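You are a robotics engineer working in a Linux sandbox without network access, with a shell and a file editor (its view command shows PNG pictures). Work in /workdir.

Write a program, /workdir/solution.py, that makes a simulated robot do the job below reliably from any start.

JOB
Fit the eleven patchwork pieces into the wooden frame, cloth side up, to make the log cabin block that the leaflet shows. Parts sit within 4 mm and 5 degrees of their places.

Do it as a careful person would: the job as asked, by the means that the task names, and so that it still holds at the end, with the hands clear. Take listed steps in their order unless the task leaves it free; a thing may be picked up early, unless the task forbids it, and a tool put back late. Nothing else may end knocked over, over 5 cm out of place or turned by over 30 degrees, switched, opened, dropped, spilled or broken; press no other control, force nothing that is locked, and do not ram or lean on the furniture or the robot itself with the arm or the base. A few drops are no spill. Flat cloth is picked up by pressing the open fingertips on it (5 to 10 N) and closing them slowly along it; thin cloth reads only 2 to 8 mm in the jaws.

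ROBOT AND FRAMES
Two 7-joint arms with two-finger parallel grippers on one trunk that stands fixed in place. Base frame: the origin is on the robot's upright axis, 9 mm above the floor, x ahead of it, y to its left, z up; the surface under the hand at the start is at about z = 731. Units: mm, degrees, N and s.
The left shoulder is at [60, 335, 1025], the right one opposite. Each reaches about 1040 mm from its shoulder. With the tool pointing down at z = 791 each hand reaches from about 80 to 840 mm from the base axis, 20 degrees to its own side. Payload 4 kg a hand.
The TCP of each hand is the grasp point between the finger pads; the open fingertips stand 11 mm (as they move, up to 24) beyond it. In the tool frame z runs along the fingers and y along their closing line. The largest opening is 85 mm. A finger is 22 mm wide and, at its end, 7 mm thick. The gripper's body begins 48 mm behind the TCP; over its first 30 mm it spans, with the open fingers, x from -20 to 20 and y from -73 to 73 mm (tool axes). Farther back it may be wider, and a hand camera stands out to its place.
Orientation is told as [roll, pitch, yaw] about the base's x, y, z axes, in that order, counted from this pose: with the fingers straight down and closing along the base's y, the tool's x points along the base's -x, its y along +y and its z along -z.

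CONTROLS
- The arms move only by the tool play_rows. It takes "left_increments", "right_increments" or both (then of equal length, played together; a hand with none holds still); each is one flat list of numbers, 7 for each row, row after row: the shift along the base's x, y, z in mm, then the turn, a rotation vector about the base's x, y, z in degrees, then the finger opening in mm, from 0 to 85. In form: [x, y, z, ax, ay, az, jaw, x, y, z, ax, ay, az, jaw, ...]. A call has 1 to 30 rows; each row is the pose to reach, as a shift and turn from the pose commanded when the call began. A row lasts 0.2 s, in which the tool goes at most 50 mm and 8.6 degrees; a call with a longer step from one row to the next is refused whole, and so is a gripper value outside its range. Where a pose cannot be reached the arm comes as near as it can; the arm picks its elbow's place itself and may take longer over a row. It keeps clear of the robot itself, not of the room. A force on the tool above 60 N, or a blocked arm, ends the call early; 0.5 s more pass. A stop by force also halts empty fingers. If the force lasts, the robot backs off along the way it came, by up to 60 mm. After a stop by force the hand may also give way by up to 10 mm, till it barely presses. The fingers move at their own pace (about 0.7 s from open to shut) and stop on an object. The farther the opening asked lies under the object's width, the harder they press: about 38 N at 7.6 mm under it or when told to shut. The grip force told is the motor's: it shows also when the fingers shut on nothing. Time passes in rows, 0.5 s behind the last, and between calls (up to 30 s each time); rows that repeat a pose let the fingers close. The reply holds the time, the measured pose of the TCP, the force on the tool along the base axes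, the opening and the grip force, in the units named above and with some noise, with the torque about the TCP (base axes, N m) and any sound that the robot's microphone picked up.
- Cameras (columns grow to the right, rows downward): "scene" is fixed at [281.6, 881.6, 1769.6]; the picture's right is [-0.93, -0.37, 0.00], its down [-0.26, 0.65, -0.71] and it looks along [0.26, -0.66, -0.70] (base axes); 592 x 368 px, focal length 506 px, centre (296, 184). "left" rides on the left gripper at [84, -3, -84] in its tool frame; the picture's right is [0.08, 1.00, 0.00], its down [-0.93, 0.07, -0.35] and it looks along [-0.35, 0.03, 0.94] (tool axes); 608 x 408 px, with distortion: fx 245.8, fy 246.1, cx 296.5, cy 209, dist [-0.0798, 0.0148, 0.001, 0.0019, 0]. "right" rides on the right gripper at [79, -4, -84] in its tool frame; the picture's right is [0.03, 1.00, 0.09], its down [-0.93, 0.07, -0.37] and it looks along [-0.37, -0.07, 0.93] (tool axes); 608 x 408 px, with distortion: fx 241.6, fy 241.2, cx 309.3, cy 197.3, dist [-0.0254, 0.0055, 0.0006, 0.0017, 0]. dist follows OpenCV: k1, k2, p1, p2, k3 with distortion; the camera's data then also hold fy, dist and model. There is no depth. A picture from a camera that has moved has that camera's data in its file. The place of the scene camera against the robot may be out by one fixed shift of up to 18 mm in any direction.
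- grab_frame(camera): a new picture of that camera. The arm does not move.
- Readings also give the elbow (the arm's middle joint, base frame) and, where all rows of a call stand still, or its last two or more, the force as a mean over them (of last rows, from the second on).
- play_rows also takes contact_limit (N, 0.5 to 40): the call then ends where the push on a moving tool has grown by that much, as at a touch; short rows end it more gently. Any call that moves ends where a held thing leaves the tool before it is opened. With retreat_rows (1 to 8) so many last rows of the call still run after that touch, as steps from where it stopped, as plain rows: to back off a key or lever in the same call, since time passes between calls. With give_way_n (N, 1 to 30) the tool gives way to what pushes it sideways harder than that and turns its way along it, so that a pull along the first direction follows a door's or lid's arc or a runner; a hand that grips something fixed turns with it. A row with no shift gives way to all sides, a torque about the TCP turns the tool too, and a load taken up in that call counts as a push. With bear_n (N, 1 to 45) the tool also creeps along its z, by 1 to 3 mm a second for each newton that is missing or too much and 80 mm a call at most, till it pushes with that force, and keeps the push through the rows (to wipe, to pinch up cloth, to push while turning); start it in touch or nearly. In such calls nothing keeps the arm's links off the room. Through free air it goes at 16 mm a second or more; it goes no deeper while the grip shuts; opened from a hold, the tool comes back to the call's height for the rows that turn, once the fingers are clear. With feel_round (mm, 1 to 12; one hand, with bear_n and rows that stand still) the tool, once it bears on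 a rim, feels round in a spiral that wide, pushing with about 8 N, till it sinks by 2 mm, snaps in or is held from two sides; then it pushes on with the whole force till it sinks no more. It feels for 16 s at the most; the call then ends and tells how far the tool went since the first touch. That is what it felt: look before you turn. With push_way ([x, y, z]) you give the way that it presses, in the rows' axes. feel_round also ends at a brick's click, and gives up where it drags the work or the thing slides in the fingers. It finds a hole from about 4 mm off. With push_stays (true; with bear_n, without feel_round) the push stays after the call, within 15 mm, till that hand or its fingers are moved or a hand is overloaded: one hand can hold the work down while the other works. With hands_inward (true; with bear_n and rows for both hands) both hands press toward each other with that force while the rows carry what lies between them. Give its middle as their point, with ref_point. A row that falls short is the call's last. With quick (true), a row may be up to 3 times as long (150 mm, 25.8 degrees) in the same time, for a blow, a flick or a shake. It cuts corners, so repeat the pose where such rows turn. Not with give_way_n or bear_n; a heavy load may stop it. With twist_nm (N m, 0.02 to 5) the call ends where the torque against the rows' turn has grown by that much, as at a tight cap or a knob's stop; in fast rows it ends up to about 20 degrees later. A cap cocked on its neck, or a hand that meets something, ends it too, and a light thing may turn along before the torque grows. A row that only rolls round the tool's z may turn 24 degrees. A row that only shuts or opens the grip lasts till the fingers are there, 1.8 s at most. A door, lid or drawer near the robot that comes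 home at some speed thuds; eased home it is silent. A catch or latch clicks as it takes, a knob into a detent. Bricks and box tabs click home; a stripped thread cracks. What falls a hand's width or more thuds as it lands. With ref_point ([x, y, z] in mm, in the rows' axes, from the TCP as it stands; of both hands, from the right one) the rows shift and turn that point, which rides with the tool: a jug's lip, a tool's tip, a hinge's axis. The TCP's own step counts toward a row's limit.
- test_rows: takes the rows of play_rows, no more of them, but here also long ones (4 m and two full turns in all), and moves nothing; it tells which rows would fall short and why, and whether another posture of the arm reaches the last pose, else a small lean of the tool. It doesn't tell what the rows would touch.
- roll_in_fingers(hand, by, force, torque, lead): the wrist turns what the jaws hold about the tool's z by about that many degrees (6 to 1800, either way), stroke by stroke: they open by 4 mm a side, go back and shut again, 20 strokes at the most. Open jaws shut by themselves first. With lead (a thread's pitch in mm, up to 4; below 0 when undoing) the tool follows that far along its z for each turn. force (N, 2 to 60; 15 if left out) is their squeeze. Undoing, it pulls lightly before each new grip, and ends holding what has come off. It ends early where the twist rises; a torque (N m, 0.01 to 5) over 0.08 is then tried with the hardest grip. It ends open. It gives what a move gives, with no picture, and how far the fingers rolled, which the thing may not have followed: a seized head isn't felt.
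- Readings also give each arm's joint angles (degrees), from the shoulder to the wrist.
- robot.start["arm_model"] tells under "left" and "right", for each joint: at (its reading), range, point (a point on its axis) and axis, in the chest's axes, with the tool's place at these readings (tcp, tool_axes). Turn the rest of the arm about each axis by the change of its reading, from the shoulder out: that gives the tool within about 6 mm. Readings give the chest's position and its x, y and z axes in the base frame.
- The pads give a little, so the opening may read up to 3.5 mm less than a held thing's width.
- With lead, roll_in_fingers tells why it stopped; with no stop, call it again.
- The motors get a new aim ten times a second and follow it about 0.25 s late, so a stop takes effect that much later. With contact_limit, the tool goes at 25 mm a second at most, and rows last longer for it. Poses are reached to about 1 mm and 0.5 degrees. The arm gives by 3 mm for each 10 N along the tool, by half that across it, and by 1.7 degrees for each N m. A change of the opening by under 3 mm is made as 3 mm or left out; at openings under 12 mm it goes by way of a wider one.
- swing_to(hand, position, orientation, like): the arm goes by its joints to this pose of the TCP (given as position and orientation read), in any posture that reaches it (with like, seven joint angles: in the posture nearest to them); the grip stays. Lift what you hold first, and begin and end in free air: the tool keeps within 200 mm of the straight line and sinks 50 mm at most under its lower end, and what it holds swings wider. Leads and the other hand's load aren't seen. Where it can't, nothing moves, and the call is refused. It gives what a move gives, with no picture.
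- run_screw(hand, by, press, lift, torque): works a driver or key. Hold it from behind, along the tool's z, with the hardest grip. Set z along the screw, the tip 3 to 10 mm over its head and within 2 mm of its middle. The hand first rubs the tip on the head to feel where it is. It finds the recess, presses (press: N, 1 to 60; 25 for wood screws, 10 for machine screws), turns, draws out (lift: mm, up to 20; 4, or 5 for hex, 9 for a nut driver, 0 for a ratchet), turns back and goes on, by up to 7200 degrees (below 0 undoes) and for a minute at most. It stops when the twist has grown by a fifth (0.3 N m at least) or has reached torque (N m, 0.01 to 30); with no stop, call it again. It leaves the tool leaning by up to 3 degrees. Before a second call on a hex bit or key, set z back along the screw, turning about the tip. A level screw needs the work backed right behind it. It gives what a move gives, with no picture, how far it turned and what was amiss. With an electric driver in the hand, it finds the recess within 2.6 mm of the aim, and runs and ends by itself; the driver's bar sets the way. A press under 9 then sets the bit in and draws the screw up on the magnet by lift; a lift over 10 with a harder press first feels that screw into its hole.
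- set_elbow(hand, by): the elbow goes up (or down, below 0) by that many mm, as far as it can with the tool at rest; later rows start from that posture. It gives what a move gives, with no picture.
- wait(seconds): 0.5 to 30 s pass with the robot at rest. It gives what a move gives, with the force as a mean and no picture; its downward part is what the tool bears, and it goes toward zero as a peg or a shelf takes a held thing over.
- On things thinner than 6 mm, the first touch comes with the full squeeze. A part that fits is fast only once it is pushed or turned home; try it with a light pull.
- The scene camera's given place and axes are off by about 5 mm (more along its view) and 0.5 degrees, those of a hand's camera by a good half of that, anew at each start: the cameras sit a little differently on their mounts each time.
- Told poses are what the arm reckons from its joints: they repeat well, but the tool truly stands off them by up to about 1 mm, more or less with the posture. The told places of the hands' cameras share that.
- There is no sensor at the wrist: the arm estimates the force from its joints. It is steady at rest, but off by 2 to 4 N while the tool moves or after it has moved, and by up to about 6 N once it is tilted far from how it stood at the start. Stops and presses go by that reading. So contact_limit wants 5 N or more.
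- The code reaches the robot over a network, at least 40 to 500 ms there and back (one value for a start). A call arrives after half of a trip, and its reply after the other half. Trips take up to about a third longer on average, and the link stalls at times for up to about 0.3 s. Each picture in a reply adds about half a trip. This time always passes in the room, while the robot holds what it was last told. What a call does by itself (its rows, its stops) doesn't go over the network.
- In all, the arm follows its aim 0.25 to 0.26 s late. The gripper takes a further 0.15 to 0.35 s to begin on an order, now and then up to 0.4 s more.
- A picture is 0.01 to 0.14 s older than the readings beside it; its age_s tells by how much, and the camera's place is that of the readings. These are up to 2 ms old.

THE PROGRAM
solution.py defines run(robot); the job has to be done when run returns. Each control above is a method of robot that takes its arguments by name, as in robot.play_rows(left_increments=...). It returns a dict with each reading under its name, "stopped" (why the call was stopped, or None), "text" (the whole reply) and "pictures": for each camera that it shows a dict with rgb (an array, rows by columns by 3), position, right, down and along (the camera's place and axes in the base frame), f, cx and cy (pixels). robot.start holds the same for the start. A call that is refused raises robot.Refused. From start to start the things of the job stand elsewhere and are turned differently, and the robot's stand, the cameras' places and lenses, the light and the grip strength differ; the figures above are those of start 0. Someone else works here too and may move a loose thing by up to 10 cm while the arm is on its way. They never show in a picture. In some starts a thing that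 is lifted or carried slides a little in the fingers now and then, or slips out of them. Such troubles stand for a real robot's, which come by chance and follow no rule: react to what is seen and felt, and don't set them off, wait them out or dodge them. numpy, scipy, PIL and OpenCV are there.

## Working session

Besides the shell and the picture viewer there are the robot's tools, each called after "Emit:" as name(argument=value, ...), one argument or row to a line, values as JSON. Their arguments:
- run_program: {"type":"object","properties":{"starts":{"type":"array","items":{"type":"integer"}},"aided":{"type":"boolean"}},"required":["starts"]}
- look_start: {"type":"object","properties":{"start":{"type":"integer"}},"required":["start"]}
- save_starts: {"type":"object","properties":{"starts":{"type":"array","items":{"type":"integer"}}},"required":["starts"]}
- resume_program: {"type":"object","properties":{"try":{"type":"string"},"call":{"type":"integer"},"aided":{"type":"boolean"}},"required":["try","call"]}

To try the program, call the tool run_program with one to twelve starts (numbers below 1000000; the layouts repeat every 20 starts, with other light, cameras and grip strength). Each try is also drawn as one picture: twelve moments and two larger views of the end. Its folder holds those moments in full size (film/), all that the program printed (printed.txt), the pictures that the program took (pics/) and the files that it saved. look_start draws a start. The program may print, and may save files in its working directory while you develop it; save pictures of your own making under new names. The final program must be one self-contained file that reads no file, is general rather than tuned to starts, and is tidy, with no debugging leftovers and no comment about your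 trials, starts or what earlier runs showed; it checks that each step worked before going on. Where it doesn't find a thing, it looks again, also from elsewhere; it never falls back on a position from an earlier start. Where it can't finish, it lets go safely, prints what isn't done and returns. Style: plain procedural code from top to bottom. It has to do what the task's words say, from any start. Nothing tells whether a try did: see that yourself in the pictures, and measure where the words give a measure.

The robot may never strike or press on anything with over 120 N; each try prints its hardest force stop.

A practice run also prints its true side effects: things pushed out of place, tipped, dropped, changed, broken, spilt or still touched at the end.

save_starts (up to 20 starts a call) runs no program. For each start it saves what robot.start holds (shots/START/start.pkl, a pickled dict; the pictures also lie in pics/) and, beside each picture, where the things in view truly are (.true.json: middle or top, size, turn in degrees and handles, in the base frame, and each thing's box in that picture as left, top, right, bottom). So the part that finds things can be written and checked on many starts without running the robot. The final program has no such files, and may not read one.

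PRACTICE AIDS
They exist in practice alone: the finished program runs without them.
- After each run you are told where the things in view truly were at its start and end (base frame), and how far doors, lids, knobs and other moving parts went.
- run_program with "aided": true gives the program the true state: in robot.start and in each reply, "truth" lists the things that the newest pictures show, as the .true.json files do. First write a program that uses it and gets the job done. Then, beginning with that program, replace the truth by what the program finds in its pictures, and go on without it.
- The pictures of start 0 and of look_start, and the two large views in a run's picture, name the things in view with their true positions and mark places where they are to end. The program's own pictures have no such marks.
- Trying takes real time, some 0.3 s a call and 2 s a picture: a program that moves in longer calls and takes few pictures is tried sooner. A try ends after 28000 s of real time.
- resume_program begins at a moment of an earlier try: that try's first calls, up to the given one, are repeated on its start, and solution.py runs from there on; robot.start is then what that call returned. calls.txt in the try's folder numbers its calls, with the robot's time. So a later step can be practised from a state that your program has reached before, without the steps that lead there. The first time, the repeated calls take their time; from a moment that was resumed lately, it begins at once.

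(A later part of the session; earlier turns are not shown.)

```bash
cd /workdir && ls . dev runs && cat dev/p1.py
```

```text
.:
dev
pics
runs
shots
solution.py
start0

dev:
a.py
b.py
base.py
ed.py
geo.py
lib.py
m_left0.png
m_left1.png
m_right0.png
m_right1.png
m_scene0.png
m_scene1.png
mont.py
p1.py
p2.py
p3.py
t1.py
t2.py
t3.py
v.png

runs:
002_start0
003_start0
004_start0
004_start7
005_start0
005_start14
005_start21
005_start22
005_start23
005_start24
005_start27
005_start30
005_start31
005_start8
"""Fit the eleven patchwork pieces into the frame, as the leaflet shows.

Poses are 4 x 4 matrices in the base frame, in mm. The frame's and the board's
own axes are x away from the robot, y to its left and z up; a piece's are x
along its length and z out of its cloth side.
"""
from itertools import product
from types import SimpleNamespace

import cv2
import numpy as np
from scipy.optimize import least_squares
from scipy.spatial import ConvexHull
from scipy.spatial.transform import Rotation

HANDS = ("left", "right")
SIDE = {"left": 1.0, "right": -1.0}
OTHER = {"left": "right", "right": "left"}
DOWN = np.diag([-1.0, 1.0, -1.0, 1.0])
WRIST = 309.5           # from the wrist's bend to the TCP
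STRETCH = 729.0         # farthest usable distance of the wrist from the shoulder
TABLE_GUESS = 740.0


class Stuck(Exception):
    """A step cannot be done."""


# ---------------------------------------------------------------- geometry

def shift(x=0.0, y=0.0, z=0.0):
    pose = np.eye(4)
    pose[:3, 3] = x, y, z
    return pose


def turn(x=0.0, y=0.0, z=0.0):
    """The pose that turns by a rotation vector given in degrees."""
    pose = np.eye(4)
    pose[:3, :3] = cv2.Rodrigues(np.radians([float(x), float(y), float(z)]))[0]
    return pose


def inverse(pose):
    back = np.eye(4)
    back[:3, :3] = pose[:3, :3].T
    back[:3, 3] = -pose[:3, :3].T @ pose[:3, 3]
    return back


def carried(pose, points):
    """Points given in the axes of a pose, in the axes that the pose is given in."""
    return np.asarray(points, float) @ pose[:3, :3].T + pose[:3, 3]


def turn_vector(pose):
    return Rotation.from_matrix(pose[:3, :3]).as_rotvec(degrees=True)


def heading(vector):
    return np.degrees(np.arctan2(vector[1], vector[0]))


def wrapped(angle, period=360.0):
    return (angle + period / 2) % period - period / 2


def tool_pose(position, yaw, lean=(0.0, 0.0)):
    return shift(*position) @ turn(*lean) @ turn(z=yaw) @ DOWN


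def lean_and_yaw(pose):
    """Split a tool pose into a lean (a level rotation vector) and a yaw."""
    up = -pose[:3, 2]
    axis = np.array([-up[1], up[0]])
    sine = np.linalg.norm(axis)
    lean = axis / max(sine, 1e-9) * np.degrees(np.arctan2(sine, up[2]))
    return lean, heading(-(turn(*-lean) @ pose)[:3, 0])


def tip_reach(opening):
    """How far the fingertips stand beyond the TCP."""
    return float(np.interp(opening, [0, 15, 32, 45, 60, 72, 85], [24.3, 24.6, 23.7, 22.0, 19.1, 15.8, 11.3]))


# ------------------------------------------------------------------ motion

def measured(job, hand):
    pose = shift(*job.reading[hand + "_position"])
    pose[:3, :3] = Rotation.from_euler("xyz", job.reading[hand + "_orientation"], degrees=True).as_matrix()
    return pose @ DOWN


def arm_line(job, hand, pose):
    """From the shoulder to the wrist."""
    return pose[:3, 3] - WRIST * pose[:3, 2] - job.shoulder[hand]


def winding(job, hand, pose):
    """The tool's yaw against the arm, 0 to 360: the last joint cannot pass through 0."""
    return (lean_and_yaw(pose)[1] - heading(arm_line(job, hand, pose))) % 360


def in_reach(job, hand, pose, spare=0.0):
    return (330 < np.linalg.norm(arm_line(job, hand, pose)) < STRETCH - spare
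            and 14 < winding(job, hand, pose) < 346)


def leaned_into_reach(job, hand, pose, spare=8.0, about=None, least=0):
    """The pose, leaning toward the shoulder (about the TCP or another point) as little as the arm needs."""
    line = arm_line(job, hand, pose)
    axis = np.array([line[1], -line[0]]) / np.hypot(*line[:2])
    pivot = shift(*(pose[:3, 3] if about is None else about))
    for angle in range(least, 55):
        leaned = pivot @ turn(*axis * angle) @ inverse(pivot) @ pose
        if np.linalg.norm(arm_line(job, hand, leaned)) < STRETCH - spare:
            break
    return leaned


def play(job, hand, poses, jaw=None, **options):
    """Go through the poses, one row each. Tells whether the last one was reached."""
    if jaw is not None:
        job.jaw[hand] = float(np.clip(jaw, 0, 85))
    for first in range(0, len(poses), 30):
        aim, part, rows = job.aim[hand], poses[first:first + 30], []
        for pose in part:
            rows += [*(pose[:3, 3] - aim[:3, 3]), *turn_vector(pose @ inverse(aim)), job.jaw[hand]]
        job.reading = job.robot.play_rows(**{hand + "_increments": [float(v) for v in rows]}, **options)
        actual, aim = measured(job, hand), part[-1]
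        gap, twist = actual[:3, 3] - aim[:3, 3], turn_vector(inverse(aim) @ actual)
        if job.reading["stopped"] or np.linalg.norm(gap) > 5 or np.linalg.norm(twist) > 2.5:
            job.aim[hand] = actual
            return False
        # The robot does not tell its commanded pose, so our copy is drawn toward the readings.
        job.aim[hand] = shift(*0.2 * gap) @ aim @ turn(*0.2 * twist)
    return True


def straight(start, end, step=30.0, swing=6.0):
    """Poses along the straight way from one pose to another, the first one left out."""
    way, twist = end[:3, 3] - start[:3, 3], turn_vector(inverse(start) @ end)
    count = max(1, int(np.ceil(max(np.linalg.norm(way) / step, np.linalg.norm(twist) / swing))))
    return [shift(*way * k / count) @ start @ turn(*twist * k / count) for k in range(1, count + 1)]


def move(job, hand, *stations, step=30.0, swing=6.0, rest=0, **options):
    """Go straight from station to station, and rest at the last one for some rows."""
    poses = [job.aim[hand]]
    for station in stations:
        poses += straight(poses[-1], station, step, swing)
    return play(job, hand, poses[1:] + poses[-1:] * rest, **options)


def sweep(job, hand, start, wound, end):
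    """Poses from start (where the tool's winding is as given) to end, the way round that the wrist allows."""
    (lean0, yaw0), (lean1, yaw1) = lean_and_yaw(start), lean_and_yaw(end)
    spin = (winding(job, hand, end) - wound
            + wrapped(heading(arm_line(job, hand, end)) - heading(arm_line(job, hand, start))))
    spin += wrapped(yaw1 - yaw0 - spin)
    way = end[:3, 3] - start[:3, 3]
    count = int(np.ceil(max(np.linalg.norm(way) / 32, np.hypot(spin, np.linalg.norm(lean1 - lean0)) / 6.5, 1)))
    pace = np.array([0.3, 0.7] + [1.0] * max(count - 2, 0) + [0.7, 0.3])
    poses = [start]
    for part in np.cumsum(pace) / pace.sum():
        pose = tool_pose(start[:3, 3] + part * way, yaw0 + part * spin, lean0 + part * (lean1 - lean0))
        poses += straight(poses[-1], leaned_into_reach(job, hand, pose, 0.0), 45.0, 8.0)
    return poses[1:]


def present_winding(job, hand):
    told = 180 - SIDE[hand] * job.reading[hand + "_joint angles"][6]
    return told + wrapped(winding(job, hand, job.aim[hand]) - told)


def viewpoint(job, hand, target, distance, wound=30.0, lean=0):
    """The tool pose from which the hand's camera sees a point clear of the fingers."""
    yaw = heading(np.asarray(target) - job.shoulder[hand]) + SIDE[hand] * wound
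    sighted = carried(job.mount[hand], distance * np.array([0.0, -0.24, 0.97]))
    return leaned_into_reach(job, hand, tool_pose(target, yaw) @ shift(*-sighted), 10.0, target, lean)


def camera_pose(picture):
    pose = shift(*picture["position"])
    left, _, right = np.linalg.svd(np.array([picture["right"], picture["down"], picture["along"]], float).T)
    pose[:3, :3] = left @ right
    return pose


def begin(robot):
    job = SimpleNamespace(robot=robot, reading=robot.start, aim={}, jaw={}, shoulder={}, mount={}, fix={})
    for hand in HANDS:
        job.aim[hand] = measured(job, hand)
        job.jaw[hand] = min(85.0, robot.start[hand + "_opening"])
        job.shoulder[hand] = np.array([60.0, 335.0 * SIDE[hand], robot.start["chest position"][2]])
        picture = robot.start["pictures"].get(hand) or robot.grab_frame(camera=hand)["pictures"][hand]
        job.mount[hand] = inverse(job.aim[hand]) @ camera_pose(picture)
        job.fix[hand] = np.eye(4)
    return job
```

```bash
cd /workdir && cat dev/p2.py
```

```text
# ---------------------------------------------------------------- pictures

CORNERS = np.array(list(product((-1.0, 1.0), repeat=3)))


def block(low, high):
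    """The eight corners of an upright box."""
    return np.where(CORNERS < 0, low, high).astype(float)


def gripper_hulls(opening):
    """Convex parts, in the tool's axes, that together hold all that a hand camera sees of its gripper."""
    tip, half = tip_reach(opening), opening / 2
    hulls = [np.vstack([block([-32, -36, -72], [32, 36, -62]), block([-20, -36, -62], [20, 36, -50])])]
    for side in (np.array([1, 1, 1]), np.array([1, -1, 1])):
        end = block([-11, half, tip], [11, half + 8, tip])
        back = block([-9, half, tip - 38], [9, half + 14, tip - 8])
        root = block([-13, half, tip - 44], [13, half + 15, tip - 36])
        joint = block([-17, half, tip - 58], [17, half + 28, tip - 44])
        knuckle = block([-20, 4, -80], [20, 52 + half / 2, -66])
        hulls += [np.vstack([end, back, root]) * side, np.vstack([joint, knuckle]) * side]
    return hulls


def eye_pose(job, view):
    return view.told @ job.fix[view.hand]


def project(job, view, points):
    """Pixels of points of the base frame; far outside the picture for what the camera cannot see."""
    local = carried(inverse(eye_pose(job, view)), points)
    depth = np.maximum(local[..., 2], 1e-3)
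    x, y = local[..., 0] / depth, local[..., 1] / depth
    k1, k2, p1, p2, k3 = view.dist
    inside = x * x + y * y < view.widest
    square = np.minimum(x * x + y * y, view.widest)
    gain = 1 + square * (k1 + square * (k2 + square * k3))
    column = x * gain + inside * (2 * p1 * x * y + p2 * (square + 2 * x * x))
    row = y * gain + inside * (p1 * (square + 2 * y * y) + 2 * p2 * x * y)
    return np.clip(np.stack([column, row], -1) * view.focal + view.centre, -3000, 3000)


def sampled(image, pixels):
    flat = pixels.reshape(-1, pixels.shape[-2], 2).astype(np.float32)
    return cv2.remap(image, flat, None, cv2.INTER_LINEAR).reshape(pixels.shape[:-1] + image.shape[2:])


def tones(rgb):
    """Logarithmic brightness, redness and yellowness: shade and colour casts only shift them."""
    red, green, blue = np.moveaxis(np.log(np.maximum(rgb, 0) + 8.0), -1, 0)
    light = np.log(rgb @ np.float32([0.3, 0.55, 0.15]) + 8.0)
    return np.stack([light, red - green, (red + green) / 2 - blue], -1).astype(np.float32)


def make_view(job, hand, picture, opening):
    """A hand camera's picture with its lens, its place, and where the gripper leaves it clear."""
    view = SimpleNamespace(
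        hand=hand, told=camera_pose(picture), rgb=picture["rgb"].astype(np.float32),
        focal=np.array([picture["f"], picture.get("fy", picture["f"])]),
        centre=np.array([picture["cx"], picture["cy"]]), dist=np.array(picture.get("dist", np.zeros(5)), float))
    view.tool = view.told @ inverse(job.mount[hand])
    lens = np.array([[view.focal[0], 0, view.centre[0]], [0, view.focal[1], view.centre[1]], [0, 0, 1]])
    pixels = np.dstack(np.indices(view.rgb.shape[:2], np.float32)[::-1])
    rays = cv2.undistortPoints(pixels.reshape(-1, 1, 2), lens, view.dist).reshape(pixels.shape)
    view.widest = 1.05 * float((rays ** 2).sum(-1).max())
    hidden = np.zeros((1000, 1000), np.uint8)
    for hull in gripper_hulls(opening):
        local = carried(inverse(job.mount[hand] @ job.fix[hand]), hull)
        spots = 500 + 250 * local[:, :2] / np.maximum(local[:, 2:], 2.0)
        cv2.fillConvexPoly(hidden, cv2.convexHull(np.round(spots).astype(np.int32)), 1)
    hidden = cv2.dilate(sampled(hidden, 500 + 250 * rays), np.ones((5, 5), np.uint8))
    view.clear = 1 - hidden.astype(np.float32)
    return view


def look(job, hand):
    picture = job.robot.grab_frame(camera=hand)["pictures"][hand]
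    return make_view(job, hand, picture, job.reading[hand + "_opening"])


def behind(eye, points, boxes):
    """Which points are hidden from the eye by any of the boxes (pose, half sizes)."""
    hidden = np.zeros(points.shape[:-1], bool)
    for pose, half in boxes:
        start = carried(inverse(pose), eye)
        way = carried(inverse(pose), points) - start
        way[np.abs(way) < 1e-9] = 1e-9
        one, two = (-half - start) / way, (half - start) / way
        enter, leave = np.minimum(one, two).max(-1), np.maximum(one, two).min(-1)
        hidden |= (enter < leave) & (enter < 1) & (leave > 0)
    return hidden


def plane_grid(pose, half_x, half_y, pitch):
    """Points on a pose's xy plane; rows run along its y, columns along its x."""
    x, y = np.meshgrid(np.arange(-half_x, half_x + 0.01, pitch), np.arange(-half_y, half_y + 0.01, pitch))
    return carried(pose, np.stack([x, y, np.zeros_like(x)], -1))


def flattened(job, view, grid):
    """The picture's colours at the points of a grid, and where they are seen at all."""
    pixels = project(job, view, grid)
    return sampled(view.rgb, pixels), sampled(view.clear, pixels) > 0.99


def oblong(size, half_x, half_y, angle):
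    """A kernel that is 1 within a turned rectangle; all lengths in pixels."""
    y, x = np.mgrid[-size:size + 1, -size:size + 1]
    cos, sin = np.cos(np.radians(angle)), np.sin(np.radians(angle))
    inside = np.minimum(half_x - np.abs(cos * x + sin * y), half_y - np.abs(cos * y - sin * x))
    return np.clip(inside + 0.5, 0, 1).astype(np.float32)


def mean_under(image, kernel):
    return cv2.filter2D(image, -1, kernel / kernel.sum(), borderType=cv2.BORDER_CONSTANT)


# ------------------------------------------------------------ edge fitting

FINE = 0.25             # pixels between the samples across an edge


def rim_walls(half_x, half_y, top, foot, pitch, facing=1.0):
    """Short stretches of the four walls of a rectangle: rows of top point, half stretch, outward way, drop."""
    walls = []
    for out in ([1, 0, 0], [0, 1, 0], [-1, 0, 0], [0, -1, 0]):
        out = np.array(out, float)
        along = np.array([-out[1], out[0], 0])
        distance, length = (half_x, half_y - 2) if out[0] else (half_y, half_x - 2)
        count = max(2, round(2 * length / pitch))
        for place in (np.arange(count) + 0.5) * 2 * length / count - length:
            walls.append([out * distance + along * place + [0, 0, top], along * length / count,
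                          out * facing, [0, 0, foot - top]])
    return np.array(walls)


def edge_profile(job, view, pose, walls, span, boxes):
    """For each wall in sight, how well the picture shows it at each shift across its expected place."""
    eye = eye_pose(job, view)[:3, 3]
    top = carried(pose, walls[:, 0])
    along, out, drop = (walls[:, k] @ pose[:3, :3].T for k in (1, 2, 3))
    facing = ((eye - top) * out).sum(1) > 0
    outline = top + drop * facing[:, None]
    line = project(job, view, outline[:, None] + along[:, None] * np.linspace(-1, 1, 15)[:, None])
    middle, tangent = line[:, 7], line[:, -1] - line[:, 0]
    length = np.linalg.norm(tangent, axis=1)
    normal = tangent[:, ::-1] * [1, -1] / np.maximum(length, 1e-6)[:, None]
    normal *= np.sign(((project(job, view, outline + out) - middle) * normal).sum(1))[:, None]
    width = ((middle - project(job, view, top)) * normal).sum(1)
    probes = np.stack([np.full(len(top), 3.0), -width - 3.0], 1)
    probes = line[:, ::7, None] + normal[:, None, None] * probes[:, None, :, None]
    seen = (length > 2) & (sampled(view.clear, probes).min((1, 2)) > 0.99)
    ends = along[:, None] * np.array([-1, 0, 1])[:, None]
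    seen &= ~behind(eye, top[:, None] + ends, boxes).any(1)
    if not seen.any():
        return None
    footless = behind(eye, outline[:, None] + ends, boxes).any(1)[seen]
    line, normal, width = line[seen], normal[seen], width[seen]
    steps = np.arange(-span - 3, span + 3 + FINE / 2, FINE)
    kernel = np.arange(-3, 3 + FINE / 2, FINE)
    kernel = kernel * np.exp(-kernel ** 2 / 2)
    kernel = (kernel / kernel[kernel > 0].sum())[None].astype(np.float32)
    changes, insides = [], []
    for back in (np.where(footless, width, 0), width):
        pixels = line[:, :, None] + normal[:, None, None] * (steps - back[:, None])[:, None, :, None]
        colours = np.sort(sampled(view.rgb, pixels), axis=1)[:, 3:-3].mean(1)
        level = cv2.filter2D(colours, -1, np.abs(kernel) / 2)
        rise = cv2.filter2D(colours, -1, kernel)
        change = tones(level + rise / 2) - tones(level - rise / 2)
        clear = cv2.erode(sampled(view.clear, pixels[:, ::7]).min(1), np.ones_like(kernel, np.uint8))
        changes.append((change * (clear > 0.99)[..., None])[:, 12:-12])
        insides.append(tones(level - rise / 2)[:, 12:-12] - job.grey[view.hand])
    hue = np.linalg.norm(changes[0][..., 1:], axis=-1)
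    strength = 1.5 * hue + 0.5 * np.abs(changes[0][..., 0]) + 0.5 * np.abs(changes[1][..., 0])
    return SimpleNamespace(
        view=view, index=np.flatnonzero(seen), points=carried(inverse(pose), outline[seen]), normal=normal,
        level=(line[:, 7] * normal).sum(1), shifts=steps[12:-12], strength=strength,
        outer=changes[0], inner=changes[1], insides=insides, width=width)


def edge_profiles(job, views, pose, walls, span, boxes=()):
    return [profile for profile in (edge_profile(job, view, pose, walls, span, boxes) for view in views) if profile]


def misfit(job, profile, pose):
    """How far, in pixels across them, the walls of a thing at this pose lie from where the profiles were taken."""
    return (project(job, profile.view, carried(pose, profile.points)) * profile.normal).sum(-1) - profile.level


def best_shifts(profile, around=0.0, within=np.inf):
    """The shift with the strongest edge for each wall, and how much it is to be trusted (0 to 1)."""
    strength = profile.strength
    peak = np.zeros(strength.shape, bool)
    peak[:, 1:-1] = (strength[:, 1:-1] >= strength[:, :-2]) & (strength[:, 1:-1] > strength[:, 2:])
    peak &= np.abs(profile.shifts - np.reshape(around, (-1, 1))) <= within
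    best = (strength * peak).argmax(1)
    return profile.shifts[best], np.clip(((strength * peak).max(1) - 0.04) / 0.15, 0, 1)


def nudged(pose, step):
    """A pose shifted (mm) and turned about its own middle (degrees) along the base's axes."""
    return shift(*pose[:3, 3] + step[:3]) @ turn(*step[3:6]) @ shift(*-pose[:3, 3]) @ pose


def softened(errors, scale):
    """Errors whose squares grow only slowly beyond the scale, so that false edges count little."""
    return np.sign(errors) * scale * np.sqrt(np.log1p((errors / scale) ** 2))


def slopes(job, profile, pose):
    """Pixels by which each wall shifts for a unit of each of the six nudges."""
    return np.stack([misfit(job, profile, nudged(pose, step)) for step in np.eye(6)]) - misfit(job, profile, pose)


def voted(job, pose, profiles, steps):
    """The pose, nudged by the one of the steps that lays its walls on the strongest edges."""
    votes = np.zeros(len(steps))
    for profile in profiles:
        worth = cv2.GaussianBlur(profile.strength / (profile.strength + 0.3), (9, 1), 2.0)
        worth = np.pad(worth, ((0, 0), (1, 1)))
        columns = np.round((steps @ slopes(job, profile, pose) - profile.shifts[0]) / FINE).astype(int) + 1
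        votes += worth[np.arange(len(worth)), np.clip(columns, 0, worth.shape[1] - 1)].sum(1)
    return nudged(pose, steps[(votes - 1e-3 * np.abs(steps).sum(1)).argmax()])


def level_steps(far, angle, count=9):
    """A lattice of nudges along the table and about the upright."""
    spread = np.linspace(-1, 1, 2 * count + 1)
    return np.array([(far * x, far * y, 0, 0, 0, angle * a) for x, y, a in product(spread, spread, spread[1::2])])


def snapped(job, pose, profiles, stiffness, within=2.0):
    """The pose that fits the edges near it best; stiffness says how little each nudge may be used."""
    if not profiles:
        return pose
    matrix = np.hstack([slopes(job, profile, pose) for profile in profiles]).T
    present = [misfit(job, profile, pose) for profile in profiles]
    found = [best_shifts(profile, now, within) for profile, now in zip(profiles, present)]
    wanted = np.concatenate([shifts for shifts, _ in found]) - np.concatenate(present)
    trust, step = np.concatenate([trust for _, trust in found]), np.zeros(6)
    for scale in (within, within / 2, 0.6, 0.5, 0.5):
        weights = trust / (1 + ((matrix @ step - wanted) / scale) ** 2)
        step = np.linalg.solve(matrix.T * weights @ matrix + np.diag(np.square(stiffness)), matrix.T * weights @ wanted)
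    return nudged(pose, step)


def support(job, pose, profiles):
    """For each wall in sight: its number, and how clearly an edge lies where the pose has it (0 to 1)."""
    if not profiles:
        return np.zeros(0, int), np.zeros(0)
    return (np.concatenate([profile.index for profile in profiles]),
            np.concatenate([best_shifts(profile, misfit(job, profile, pose), 1.25)[1] for profile in profiles]))


LEVEL = np.array([0.2, 0.2, 100, 100, 100, 0.2])
FREE = np.array([0.2, 0.2, 0.4, 0.15, 0.15, 0.15])


# --------------------------------------------------------------- the frame

# Sizes in units of a piece's width.
OUTER, INNER, RIM, FLOOR, THICK = 117 / 32, 97 / 32, 14 / 32, 5 / 32, 0.5


def frame_walls(unit, empty):
    walls = [rim_walls(OUTER * unit, OUTER * unit, RIM * unit, 0, 18)]
    if empty:
        walls.append(rim_walls(INNER * unit, INNER * unit, RIM * unit, FLOOR * unit, 18, -1))
    return np.vstack(walls)


def frame_profiles(job, views, pose, span, empty, boxes=()):
    """Edge profiles of the frame, keeping only changes of the kind that its walls make."""
    walls = frame_walls(job.unit, empty)
    profiles = edge_profiles(job, views, pose, walls, span, boxes)
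    for profile in profiles:
        outside = (walls[profile.index, 0] * walls[profile.index, 2]).sum(1) > 0
        paler = profile.outer[..., 1] + profile.outer[..., 2] < 0
        dark_wall = np.sqrt(np.maximum(profile.outer[..., 0], 0) * np.maximum(-profile.inner[..., 0], 0))
        profile.strength = np.where(outside[:, None], profile.strength * paler,
                                    dark_wall * (profile.width > 2.5)[:, None])
    return profiles


def grey_tone(view):
    """The tone that grey things have in this camera's pictures."""
    tone = tones(cv2.blur(view.rgb, (5, 5)))[view.clear > 0]
    grey = np.median(tone, 0)
    for _ in range(3):
        grey = np.median(tone[np.linalg.norm(tone[:, 1:] - grey[1:], axis=1) < 0.15], 0)
    return grey * np.float32([0, 1, 1])


def search_frame(job, views, height):
    """The frame's rough pose: a square band of brown with colour inside and none around. None if there is none."""
    pitch = 3.0
    grid = plane_grid(shift(620, 0, height + RIM * job.unit), 390, 600, pitch)
    brown, coloured, count = (np.zeros(grid.shape[:2], np.float32) for _ in range(3))
    for view in views:
        rgb, seen = flattened(job, view, grid)
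        _, red, yellow = np.moveaxis(tones(rgb) - job.grey[view.hand], -1, 0)
        brown += seen * np.clip((np.minimum(red + 0.1, yellow) - 0.14) / 0.12, 0, 1) * (red < 2 * yellow)
        coloured += seen * np.clip((np.hypot(red, yellow) - 0.12) / 0.12, 0, 1)
        count += seen
    brown, coloured = brown / np.maximum(count, 1), coloured / np.maximum(count, 1)
    best, pose = 0.6, None
    for angle in np.arange(-45, 45, 3.0):
        hole, square, around = (oblong(66, half / pitch, half / pitch, angle)
                                for half in job.unit * np.array([INNER, OUTER, OUTER + 0.6]))
        score = (0.6 * mean_under(brown, square - hole) + 0.4 * mean_under(coloured, hole)
                 - 0.6 * mean_under(brown, around - square))
        if score.max() > best:
            best, spot = score.max(), grid[np.unravel_index(score.argmax(), score.shape)]
            pose = shift(spot[0], spot[1], height) @ turn(z=angle)
    return pose


def calibrate(job, views, spans):
    """Fit the empty frame's pose and size, and how the hand cameras truly sit, to all these views of it.

    Gives the share of the frame's walls in sight that were found where the fit has them.
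    """
    told = np.array([0.3, 0.3, 0.3, 3.0, 3.0, 3.0] * 2)
    for span in spans:
        profiles = frame_profiles(job, views, job.frame, span, span < 5)
        if not profiles:
            return 0.0
        found = [best_shifts(profile) for profile in profiles]
        frame, unit = job.frame, job.unit
        start = [0.0] * 5 + [v for hand in HANDS for v in (*job.fix[hand][:3, 3], *turn_vector(job.fix[hand]))]

        def residuals(values):
            job.frame = nudged(frame, np.array([*values[:3], 0, 0, values[3]]))
            job.unit = unit + values[4]
            for hand, fix in zip(HANDS, (values[5:11], values[11:])):
                job.fix[hand] = shift(*fix[:3]) @ turn(*fix[3:])
            sized = job.frame @ np.diag([job.unit / unit] * 3 + [1])
            parts = [softened(misfit(job, p, sized) - shifts, span / 5) * trust
                     for p, (shifts, trust) in zip(profiles, found)]
            felt = [10 * (job.frame[2, 3] + FLOOR * job.unit - floor) for floor in job.felt.values()]
            return np.concatenate(parts + [values[5:] * told * max(1, span / 3), felt, [0.3 * values[4]]])

        residuals(least_squares(residuals, start, max_nfev=15).x)
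    return np.mean(np.concatenate([(np.abs(misfit(job, p, job.frame) - shifts) < 1.5) & (trust > 0.2)
                                   for p, (shifts, trust) in zip(profiles, found)]))
```

```bash
cd /workdir && cat dev/p3.py
```

```text
# --------------------------------------------- the board and its surroundings

BOARD = np.array([163.0, 378.0, 4.5])      # half sizes
PANEL = 52.0                               # half width of the leaflet's picture of the block from above

# Length in units, and redness and yellowness against grey, of each cloth.
CLOTHS = {
    "beige": (6, 0.14, 0.26), "orange": (5, 0.34, 0.62), "purple": (5, 0.29, -0.49),
    "blue": (4, -0.27, -0.58), "white": (4, -0.01, -0.03), "pink": (3, 0.29, 0.03),
    "teal": (3, -0.82, -0.43), "green": (2, -0.51, 0.12), "yellow": (2, 0.13, 0.83),
    "cream": (1, 0.04, 0.16), "red": (1, 1.11, 0.47),
}
LENGTH = {name: cloth[0] for name, cloth in CLOTHS.items()}


def likeness(name, tone):
    """How well tones (against grey) suit a cloth, 0 to 1. Its hue is held to more closely than its strength."""
    cloth = np.float32(CLOTHS[name][1:])
    strength = np.linalg.norm(cloth)
    along = tone[..., 1:] @ (cloth / strength) - strength
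    across = tone[..., 1:] @ (cloth[::-1] * np.float32([1, -1]) / strength)
    return np.exp(-0.5 * (along / (0.06 + 0.25 * strength)) ** 2 - 0.5 * (across / (0.04 + 0.2 * strength)) ** 2)


def find_board(job, views):
    """The board under the frame, by the outer side of its red edge."""
    pose, walls = job.frame, rim_walls(BOARD[0], BOARD[1], 0, -2 * BOARD[2], 25)
    for span in (16, 5):
        profiles = edge_profiles(job, views, pose, walls, span)
        for profile in profiles:
            profile.strength = np.maximum(-profile.outer[..., 1], 0)
        pose = snapped(job, voted(job, pose, profiles, level_steps(1.2 * span, 0.2 * span)), profiles, LEVEL)
    job.board = pose


def spirals():
    """All ways to lay the block: lists, from the outside in, of (length, middle, outward way) in units."""
    for quarter, sense in product(range(4), (1, -1)):
        low, high, places = np.array([-3.0, -3.0]), np.array([3.0, 3.0]), []
        for step in range(len(CLOTHS)):
            out = np.round(turn(z=90 * (quarter + sense * step))[:2, 0])
            size = high - low
            places.append((round(size @ np.abs(out[::-1])), (low + high) / 2 + out * (size - 1) / 2, out))
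            low, high = low - np.minimum(out, 0), high - np.maximum(out, 0)
        yield places


def find_panel(job, views):
    """The leaflet's picture of the block from above: a dark square band on white, upright on the leaning sheet."""
    pitch, best, pose = 1.5, 0.25, None
    sheet = job.board @ shift(BOARD[0] + 30, 0, -2 * BOARD[2]) @ turn(y=-62)
    grid = plane_grid(sheet @ shift(x=140), 190, 380, pitch)
    for view in views:
        rgb, seen = flattened(job, view, grid)
        light = tones(rgb)[..., 0]
        for half in PANEL * np.arange(0.88, 1.13, 0.03) / pitch:
            hole, square, around = (oblong(46, h, h, 0) for h in (half * INNER / OUTER, half, half + 3))
            score = mean_under(light, around - square) - mean_under(light, square - hole)
            score -= np.sqrt(np.abs(mean_under(light ** 2, square - hole) - mean_under(light, square - hole) ** 2))
            score *= mean_under(seen.astype(np.float32), around) > 0.999
            if score.max() > best:
                best, spot = score.max(), grid[np.unravel_index(score.argmax(), score.shape)]
                eye = eye_pose(job, view)[:3, 3]
                pose = sheet.copy()
                pose[:3, 3] = eye + (spot - eye) * PANEL / (half * pitch)
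    if pose is None:
        return None
    for span in (5, 3, 2):
        profiles = edge_profiles(job, views, pose, rim_walls(PANEL, PANEL, 0, 0, 13), span)
        for profile in profiles:
            profile.strength = np.maximum(profile.outer[..., 0], 0)
        pose = snapped(job, pose, profiles, np.array([0.2, 0.2, 0.2, 3, 1, 0.3]), span)
    return pose if support(job, pose, profiles)[1].mean() > 0.6 else None


def read_leaflet(job, views):
    """Note where the leaflet stands and which piece it shows where. Tells whether it could be read."""
    panel = find_panel(job, views)
    if panel is None:
        return False
    unit = PANEL / OUTER

    def tone_at(middle, half):
        grid = plane_grid(panel @ shift(*middle * unit), *half * unit, 1.0)
        shares = [(view, *flattened(job, view, grid)) for view in views]
        shares = [tones(rgb[seen].mean(0)) - job.grey[view.hand] for view, rgb, seen in shares if seen.all()]
        return np.mean(shares, 0) if shares else np.full(3, np.nan)

    margins = [tone_at(np.array(way) * (OUTER + 0.25), np.array([0.1, 0.1])) for way in ((0, 1), (0, -1), (-1, 0))]
    paper, readings = np.median(margins, 0), []
    for places in spirals():
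        seen = [tone_at(middle, np.abs(out[::-1]) * (length - 1) / 2 + 0.3) - paper for length, middle, out in places]
        names = []
        for length in range(6, 0, -1):
            pair = [name for name in CLOTHS if LENGTH[name] == length]
            names += max((pair, pair[::-1]), key=lambda order: sum(map(likeness, order, seen[len(names):])))
        readings.append((np.nan_to_num(np.mean(list(map(likeness, names, seen)))), names, places))
    readings.sort(key=lambda reading: -reading[0])
    job.dbg = [r[0] for r in readings[:2]]  # DBG
    if readings[0][0] < 0.5 or readings[0][0] < readings[1][0] + 0.1:
        return False
    _, names, places = readings[0]
    job.places = {name: (middle, out) for name, (_, middle, out) in zip(names, places)}
    job.leaflet = (panel @ shift(82, 135, -3), np.array([150.0, 212.0, 3.0]))
    return True


def frame_boxes(job):
    """The floor and the four bars of the frame."""
    unit = job.unit
    bar = np.array([(OUTER - INNER) / 2, OUTER, RIM / 2]) * unit
    boxes = [(job.frame @ shift(z=FLOOR * unit / 2), np.array([INNER, INNER, FLOOR / 2]) * unit)]
    return boxes + [(job.frame @ turn(z=angle) @ shift((OUTER + INNER) / 2 * unit, 0, bar[2]), bar)
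                    for angle in (0, 90, 180, 270)]


def piece_boxes(job, without=None):
    return [(piece.pose, piece.half) for name, piece in job.pieces.items() if name != without]


def fixed_boxes(job):
    """Table, board and frame."""
    table = (job.board @ shift(z=-2 * BOARD[2] - 50), np.array([900.0, 900.0, 50.0]))
    return [table, (job.board @ shift(z=-BOARD[2]), BOARD)] + frame_boxes(job)


def find_clutter(job, views):
    """Note where other things stand beside the board: whatever no view shows as bare table."""
    pitch = 5.0
    grid = plane_grid(job.board @ shift(50, 0, -2 * BOARD[2]), 350, 700, pitch)
    bare, coloured = np.zeros(grid.shape[:2], bool), np.zeros(grid.shape[:2], bool)
    known = [(pose, half + 6) for pose, half in fixed_boxes(job)[1:] + piece_boxes(job) + [job.leaflet]]
    for view in views:
        rgb, seen = flattened(job, view, grid)
        seen &= ~behind(eye_pose(job, view)[:3, 3], grid, known)
        strength = np.linalg.norm((tones(rgb) - job.grey[view.hand])[..., 1:], axis=-1)
        bare |= seen & (strength < 0.22)
        coloured |= seen & (strength > 0.35)
    taken = cv2.morphologyEx((coloured & ~bare).astype(np.uint8), cv2.MORPH_OPEN, np.ones((7, 7), np.uint8))
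    count, labels, stats, _ = cv2.connectedComponentsWithStats(taken)
    job.clutter = []
    for label in range(1, count):
        (x, y), (length, width), angle = cv2.minAreaRect(grid[labels == label][:, :2].astype(np.float32))
        height = 60.0 if stats[label, cv2.CC_STAT_AREA] * pitch ** 2 < 9000 else 350.0
        if min(length, width) > 1.6 * job.unit:
            job.clutter.append((shift(x, y, grid[0, 0, 2] + height / 2) @ turn(z=angle),
                                np.array([length, width, height]) / 2))


# -------------------------------------------------------------- the pieces

def half_sizes(job, name, on_edge=False):
    across = (THICK, 1.0) if on_edge else (1.0, THICK)
    return np.array([LENGTH[name], *across]) * job.unit / 2


def heights(points, boxes):
    """The height of the highest top face of the boxes over or under each point."""
    highest = np.full(len(points), -np.inf)
    for pose, half in boxes:
        local, up = carried(inverse(pose), points), pose[2, :3]
        rise = (half[2] - local[:, 2]) / up[2]
        inside = (np.abs(local[:, :2] + rise[:, None] * up[:2]) <= half[:2]).all(1)
        highest = np.where(inside, np.maximum(highest, points[:, 2] + rise), highest)
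    return highest


def resting(pose, half, boxes):
    """The ways in which a piece can rest on the boxes about here: level, or leaning on something."""
    flat = shift(*pose[:2, 3]) @ turn(z=heading(pose[:3, 0]))
    x, y = np.meshgrid(np.linspace(-half[0], half[0], 33), np.linspace(-half[1], half[1], 13))
    spots = np.stack([x.ravel(), y.ravel(), np.zeros(x.size)], 1)
    poses = []
    for inset in (0.0, 5.0):
        ground = spots * [1 - inset / half[0], 1 - inset / half[1], 1]
        ground[:, 2] = heights(carried(flat, ground), boxes)
        planes = ConvexHull(np.vstack([ground, [0, 0, 0]])).equations
        planes = planes[planes[:, 2] > 0.6]
        for centre in ((0, 0), (5, 0), (-5, 0), (0, 5), (0, -5)):
            plane = planes[(-(planes[:, :2] @ centre + planes[:, 3]) / planes[:, 2]).argmin()]
            sine = np.hypot(*plane[:2])
            lean = np.array([-plane[1], plane[0]]) / max(sine, 1e-9) * np.degrees(np.arcsin(sine))
            rest = flat @ shift(z=(half[2] - plane[3]) / plane[2]) @ turn(*lean)
            if not any(abs(rest[2, 3] - other[2, 3]) < 1.5 and np.abs((rest - other)[2, :2] * half[:2]).max() < 1.5
                       for other in poses):
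                poses.append(rest)
    return poses


def piece_walls(half):
    return rim_walls(half[0], half[1], half[2], -half[2], 12)


def piece_profiles(job, name, views, pose, half, span, boxes):
    """Edge profiles of a piece, keeping the changes that have its colour on their inner side."""
    profiles = edge_profiles(job, views, pose, piece_walls(half), span, boxes)
    for profile in profiles:
        inside, top = (likeness(name, tone) for tone in profile.insides)
        outside = likeness(name, profile.insides[0] + profile.outer)
        profile.strength = profile.strength * np.clip(3 * top, 0.1, 1) * np.clip(1.3 + 2 * (inside - outside), 0.1, 1)
    return profiles


def conviction(job, name, views, pose, half, boxes):
    """How surely the views show the piece at this pose, 0 to 1: edges on all sides, and its colour on top."""
    index, clear = support(job, pose, piece_profiles(job, name, views, pose, half, 2, boxes))
    outward = piece_walls(half)[index, 2]
    sides = [clear[outward @ way > 0.5] for way in ((1, 0, 0), (-1, 0, 0), (0, 1, 0), (0, -1, 0))]
    sides = [side.mean() if len(side) else 0.35 for side in sides]
    colours = []
    for view, cell in product(views, np.arange(LENGTH[name]) - (LENGTH[name] - 1) / 2):
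        grid = plane_grid(pose @ shift(cell * job.unit, 0, half[2]), job.unit / 2 - 3, half[1] - 3, 2.0)
        rgb, seen = flattened(job, view, grid)
        if seen.mean() > 0.6 and not behind(eye_pose(job, view)[:3, 3], grid[::4, ::4], boxes).any():
            colours.append(likeness(name, tones(rgb[seen].mean(0)) - job.grey[view.hand]))
    return (np.mean(sides) + min(sides) / 2) / 1.5 * np.clip(2.5 * np.array(colours), 0, 1).mean() if colours else 0.0


def fit_piece(job, name, views, guess, far=10.0, on_edge=False):
    """The piece as the views show it within so many mm of a guess: pose, half sizes, conviction, whether level."""
    half = half_sizes(job, name, on_edge)
    under = fixed_boxes(job) + [(p.pose, p.half) for other, p in job.pieces.items() if other != name and p.level]
    boxes = [(pose, size - 1.0) for pose, size in frame_boxes(job)[1:] + piece_boxes(job, name)
             if np.linalg.norm(pose[:2, 3] - guess[:2, 3]) < half[0] + size.max() + 60]
    spots = carried(guess, np.array([[-1, 0, 0], [0, 0, 0], [1, 0, 0]]) * half)
    views = [view for view in views if sampled(view.clear, project(job, view, spots)).any()]
    views = sorted(views, key=lambda view: np.linalg.norm(view.told[:3, 3] - guess[:3, 3]))[:4]
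    best = SimpleNamespace(pose=guess, half=half, conviction=0.0, level=True)
    for pose in resting(guess, half, under) if views else []:
        level = pose[2, 2] > 0.9998
        for reach in (far, 3.0):
            span = np.ceil(1.2 * reach * views[0].focal[0] / np.linalg.norm(views[0].told[:3, 3] - pose[:3, 3])) + 2
            profiles = piece_profiles(job, name, views, pose, half, span, boxes if reach < 5 else ())
            pose = voted(job, pose, profiles, level_steps(reach, min(18.0, 40 * reach / half[0])))
            pose = snapped(job, pose, profiles, LEVEL if level else FREE)
        sure = conviction(job, name, views, pose, half, boxes) * (1.0 if level else 0.93)
        corners = carried(pose, CORNERS * half)[:, 2]
        if min(np.abs(carried(rest, CORNERS * half)[:, 2] - corners).max() for rest in resting(pose, half, under)) > 4:
            sure *= 0.8
        if sure > best.conviction and (level or np.ptp(corners[::2]) > 4):
            best = SimpleNamespace(pose=pose, half=half, conviction=sure, level=level)
    return best


def outline_maps(job, views, grid, pitch):
    """Tones on a level grid and their changes along its columns and rows, mostly from the view most overhead."""
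    total, weights = np.zeros(grid.shape[:2] + (9,), np.float32), np.zeros(grid.shape[:2] + (1,), np.float32)
    for view in views:
        eye = eye_pose(job, view)[:3, 3]
        pixels = project(job, view, grid)
        seen = (sampled(view.clear, pixels) > 0.99) & ~behind(eye, grid, [job.leaflet])
        seen = cv2.erode(seen.astype(np.uint8), np.ones((5, 5), np.uint8))
        rgb = cv2.GaussianBlur(view.rgb, (0, 0), 0.4 * pitch * view.focal[0] / (eye[2] - grid[0, 0, 2]))
        tone = tones(sampled(rgb, pixels)) - job.grey[view.hand]
        distance = np.linalg.norm(grid - eye, axis=-1)
        weight = (seen * ((eye[2] - grid[..., 2]) / distance) ** 12 * (300 / distance) ** 4)[..., None]
        total += weight * np.dstack([tone, 2 * np.gradient(tone, axis=1), 2 * np.gradient(tone, axis=0)])
        weights += weight
    return np.split(total / np.maximum(weights, 1e-20), 3, axis=-1)


def likely_places(job, names, views, area, half_x, half_y, on_edge=False):
    """For each of the pieces, the few poses within an area at which outlines and colours suit it best."""
    pitch = job.unit / 16
    wide, tall = half_sizes(job, names[0], on_edge)[1:]
    grid = plane_grid(area @ shift(z=2 * tall), half_x, half_y, pitch)
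    tone, by_column, by_row = outline_maps(job, views, grid, pitch)
    size = tone.shape[1::-1]
    colour = {name: np.clip(2.5 * likeness(name, cv2.GaussianBlur(tone, (0, 0), 0.3 * wide / pitch)), 0, 1)
              for name in names}
    best = {name: np.zeros(tone.shape[:2] + (2,), np.float32) for name in names}

    def moved(image, way):
        return cv2.warpAffine(image, np.float32([[1, 0, -way[0]], [0, 1, -way[1]]]), size, flags=cv2.INTER_NEAREST)

    def edges(normal, half_length):
        change = by_column * np.float32(normal[0]) + by_row * np.float32(normal[1])
        change = mean_under(change, oblong(8, 0.5, half_length, heading(normal)))
        change = np.sqrt(change ** 2 @ np.float32([1, 2, 2]))
        return cv2.dilate(change / (change + 0.12), np.ones((2, 2), np.uint8))

    for angle in np.arange(0, 180, 3.0):
        along, across = turn(z=angle)[:2, :2].T
        flanks, ends = edges(across, 7), edges(along, wide / pitch - 1)
        flanks = np.sqrt(moved(flanks, across * wide / pitch) * moved(flanks, -across * wide / pitch))
        for name in names:
            length = LENGTH[name]
            cells = flanks * colour[name]
            score = np.mean([moved(cells, along * (16 * k - 8 * (length - 1))) for k in range(length)], 0)
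            score *= np.sqrt(moved(ends, along * 8 * length) * moved(ends, -along * 8 * length))
            better = score > best[name][..., 0]
            best[name][better] = np.stack([score[better], np.full(better.sum(), angle)], 1)
    places = {name: [] for name in names}
    for name in names:
        score = best[name][..., 0].copy()
        while len(places[name]) < 4 and score.max() > max(0.06, 0.45 * best[name][..., 0].max()):
            row, column = np.unravel_index(score.argmax(), score.shape)
            angle = heading(area[:3, 0]) + best[name][row, column, 1]
            places[name].append(shift(*grid[row, column]) @ turn(z=angle) @ shift(z=-tall))
            cv2.circle(score, (int(column), int(row)), 7, 0, -1)
    return places


SURE = 0.5


def search_pieces(job, names, views, area, half_x, half_y, on_edge=False):
    """Look for these pieces in an area and note those that are found."""
    found = []
    for name, guesses in likely_places(job, names, views, area, half_x, half_y, on_edge).items():
        for guess in guesses:
            found.append((name, fit_piece(job, name, views, guess, on_edge=on_edge)))
    job.dbg = found  # DBG
    for name, piece in sorted(found, key=lambda entry: -entry[1].conviction - 0.03 * LENGTH[entry[0]]):
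        core = carried(piece.pose, np.linspace([4 - piece.half[0], 0, 0], [piece.half[0] - 4, 0, 0], 20))
        if piece.conviction > SURE and name not in job.pieces and clearance(core, piece_boxes(job)).min() > 0:
            job.pieces[name] = piece


def clearance(points, boxes):
    """How far each point is from the nearest of the boxes; below zero inside one."""
    nearest = np.full(np.shape(points)[:-1], np.inf)
    for pose, half in boxes:
        beyond = np.abs(carried(inverse(pose), points)) - half
        nearest = np.minimum(nearest, np.linalg.norm(np.maximum(beyond, 0), axis=-1) + np.minimum(beyond.max(-1), 0))
    return nearest
```

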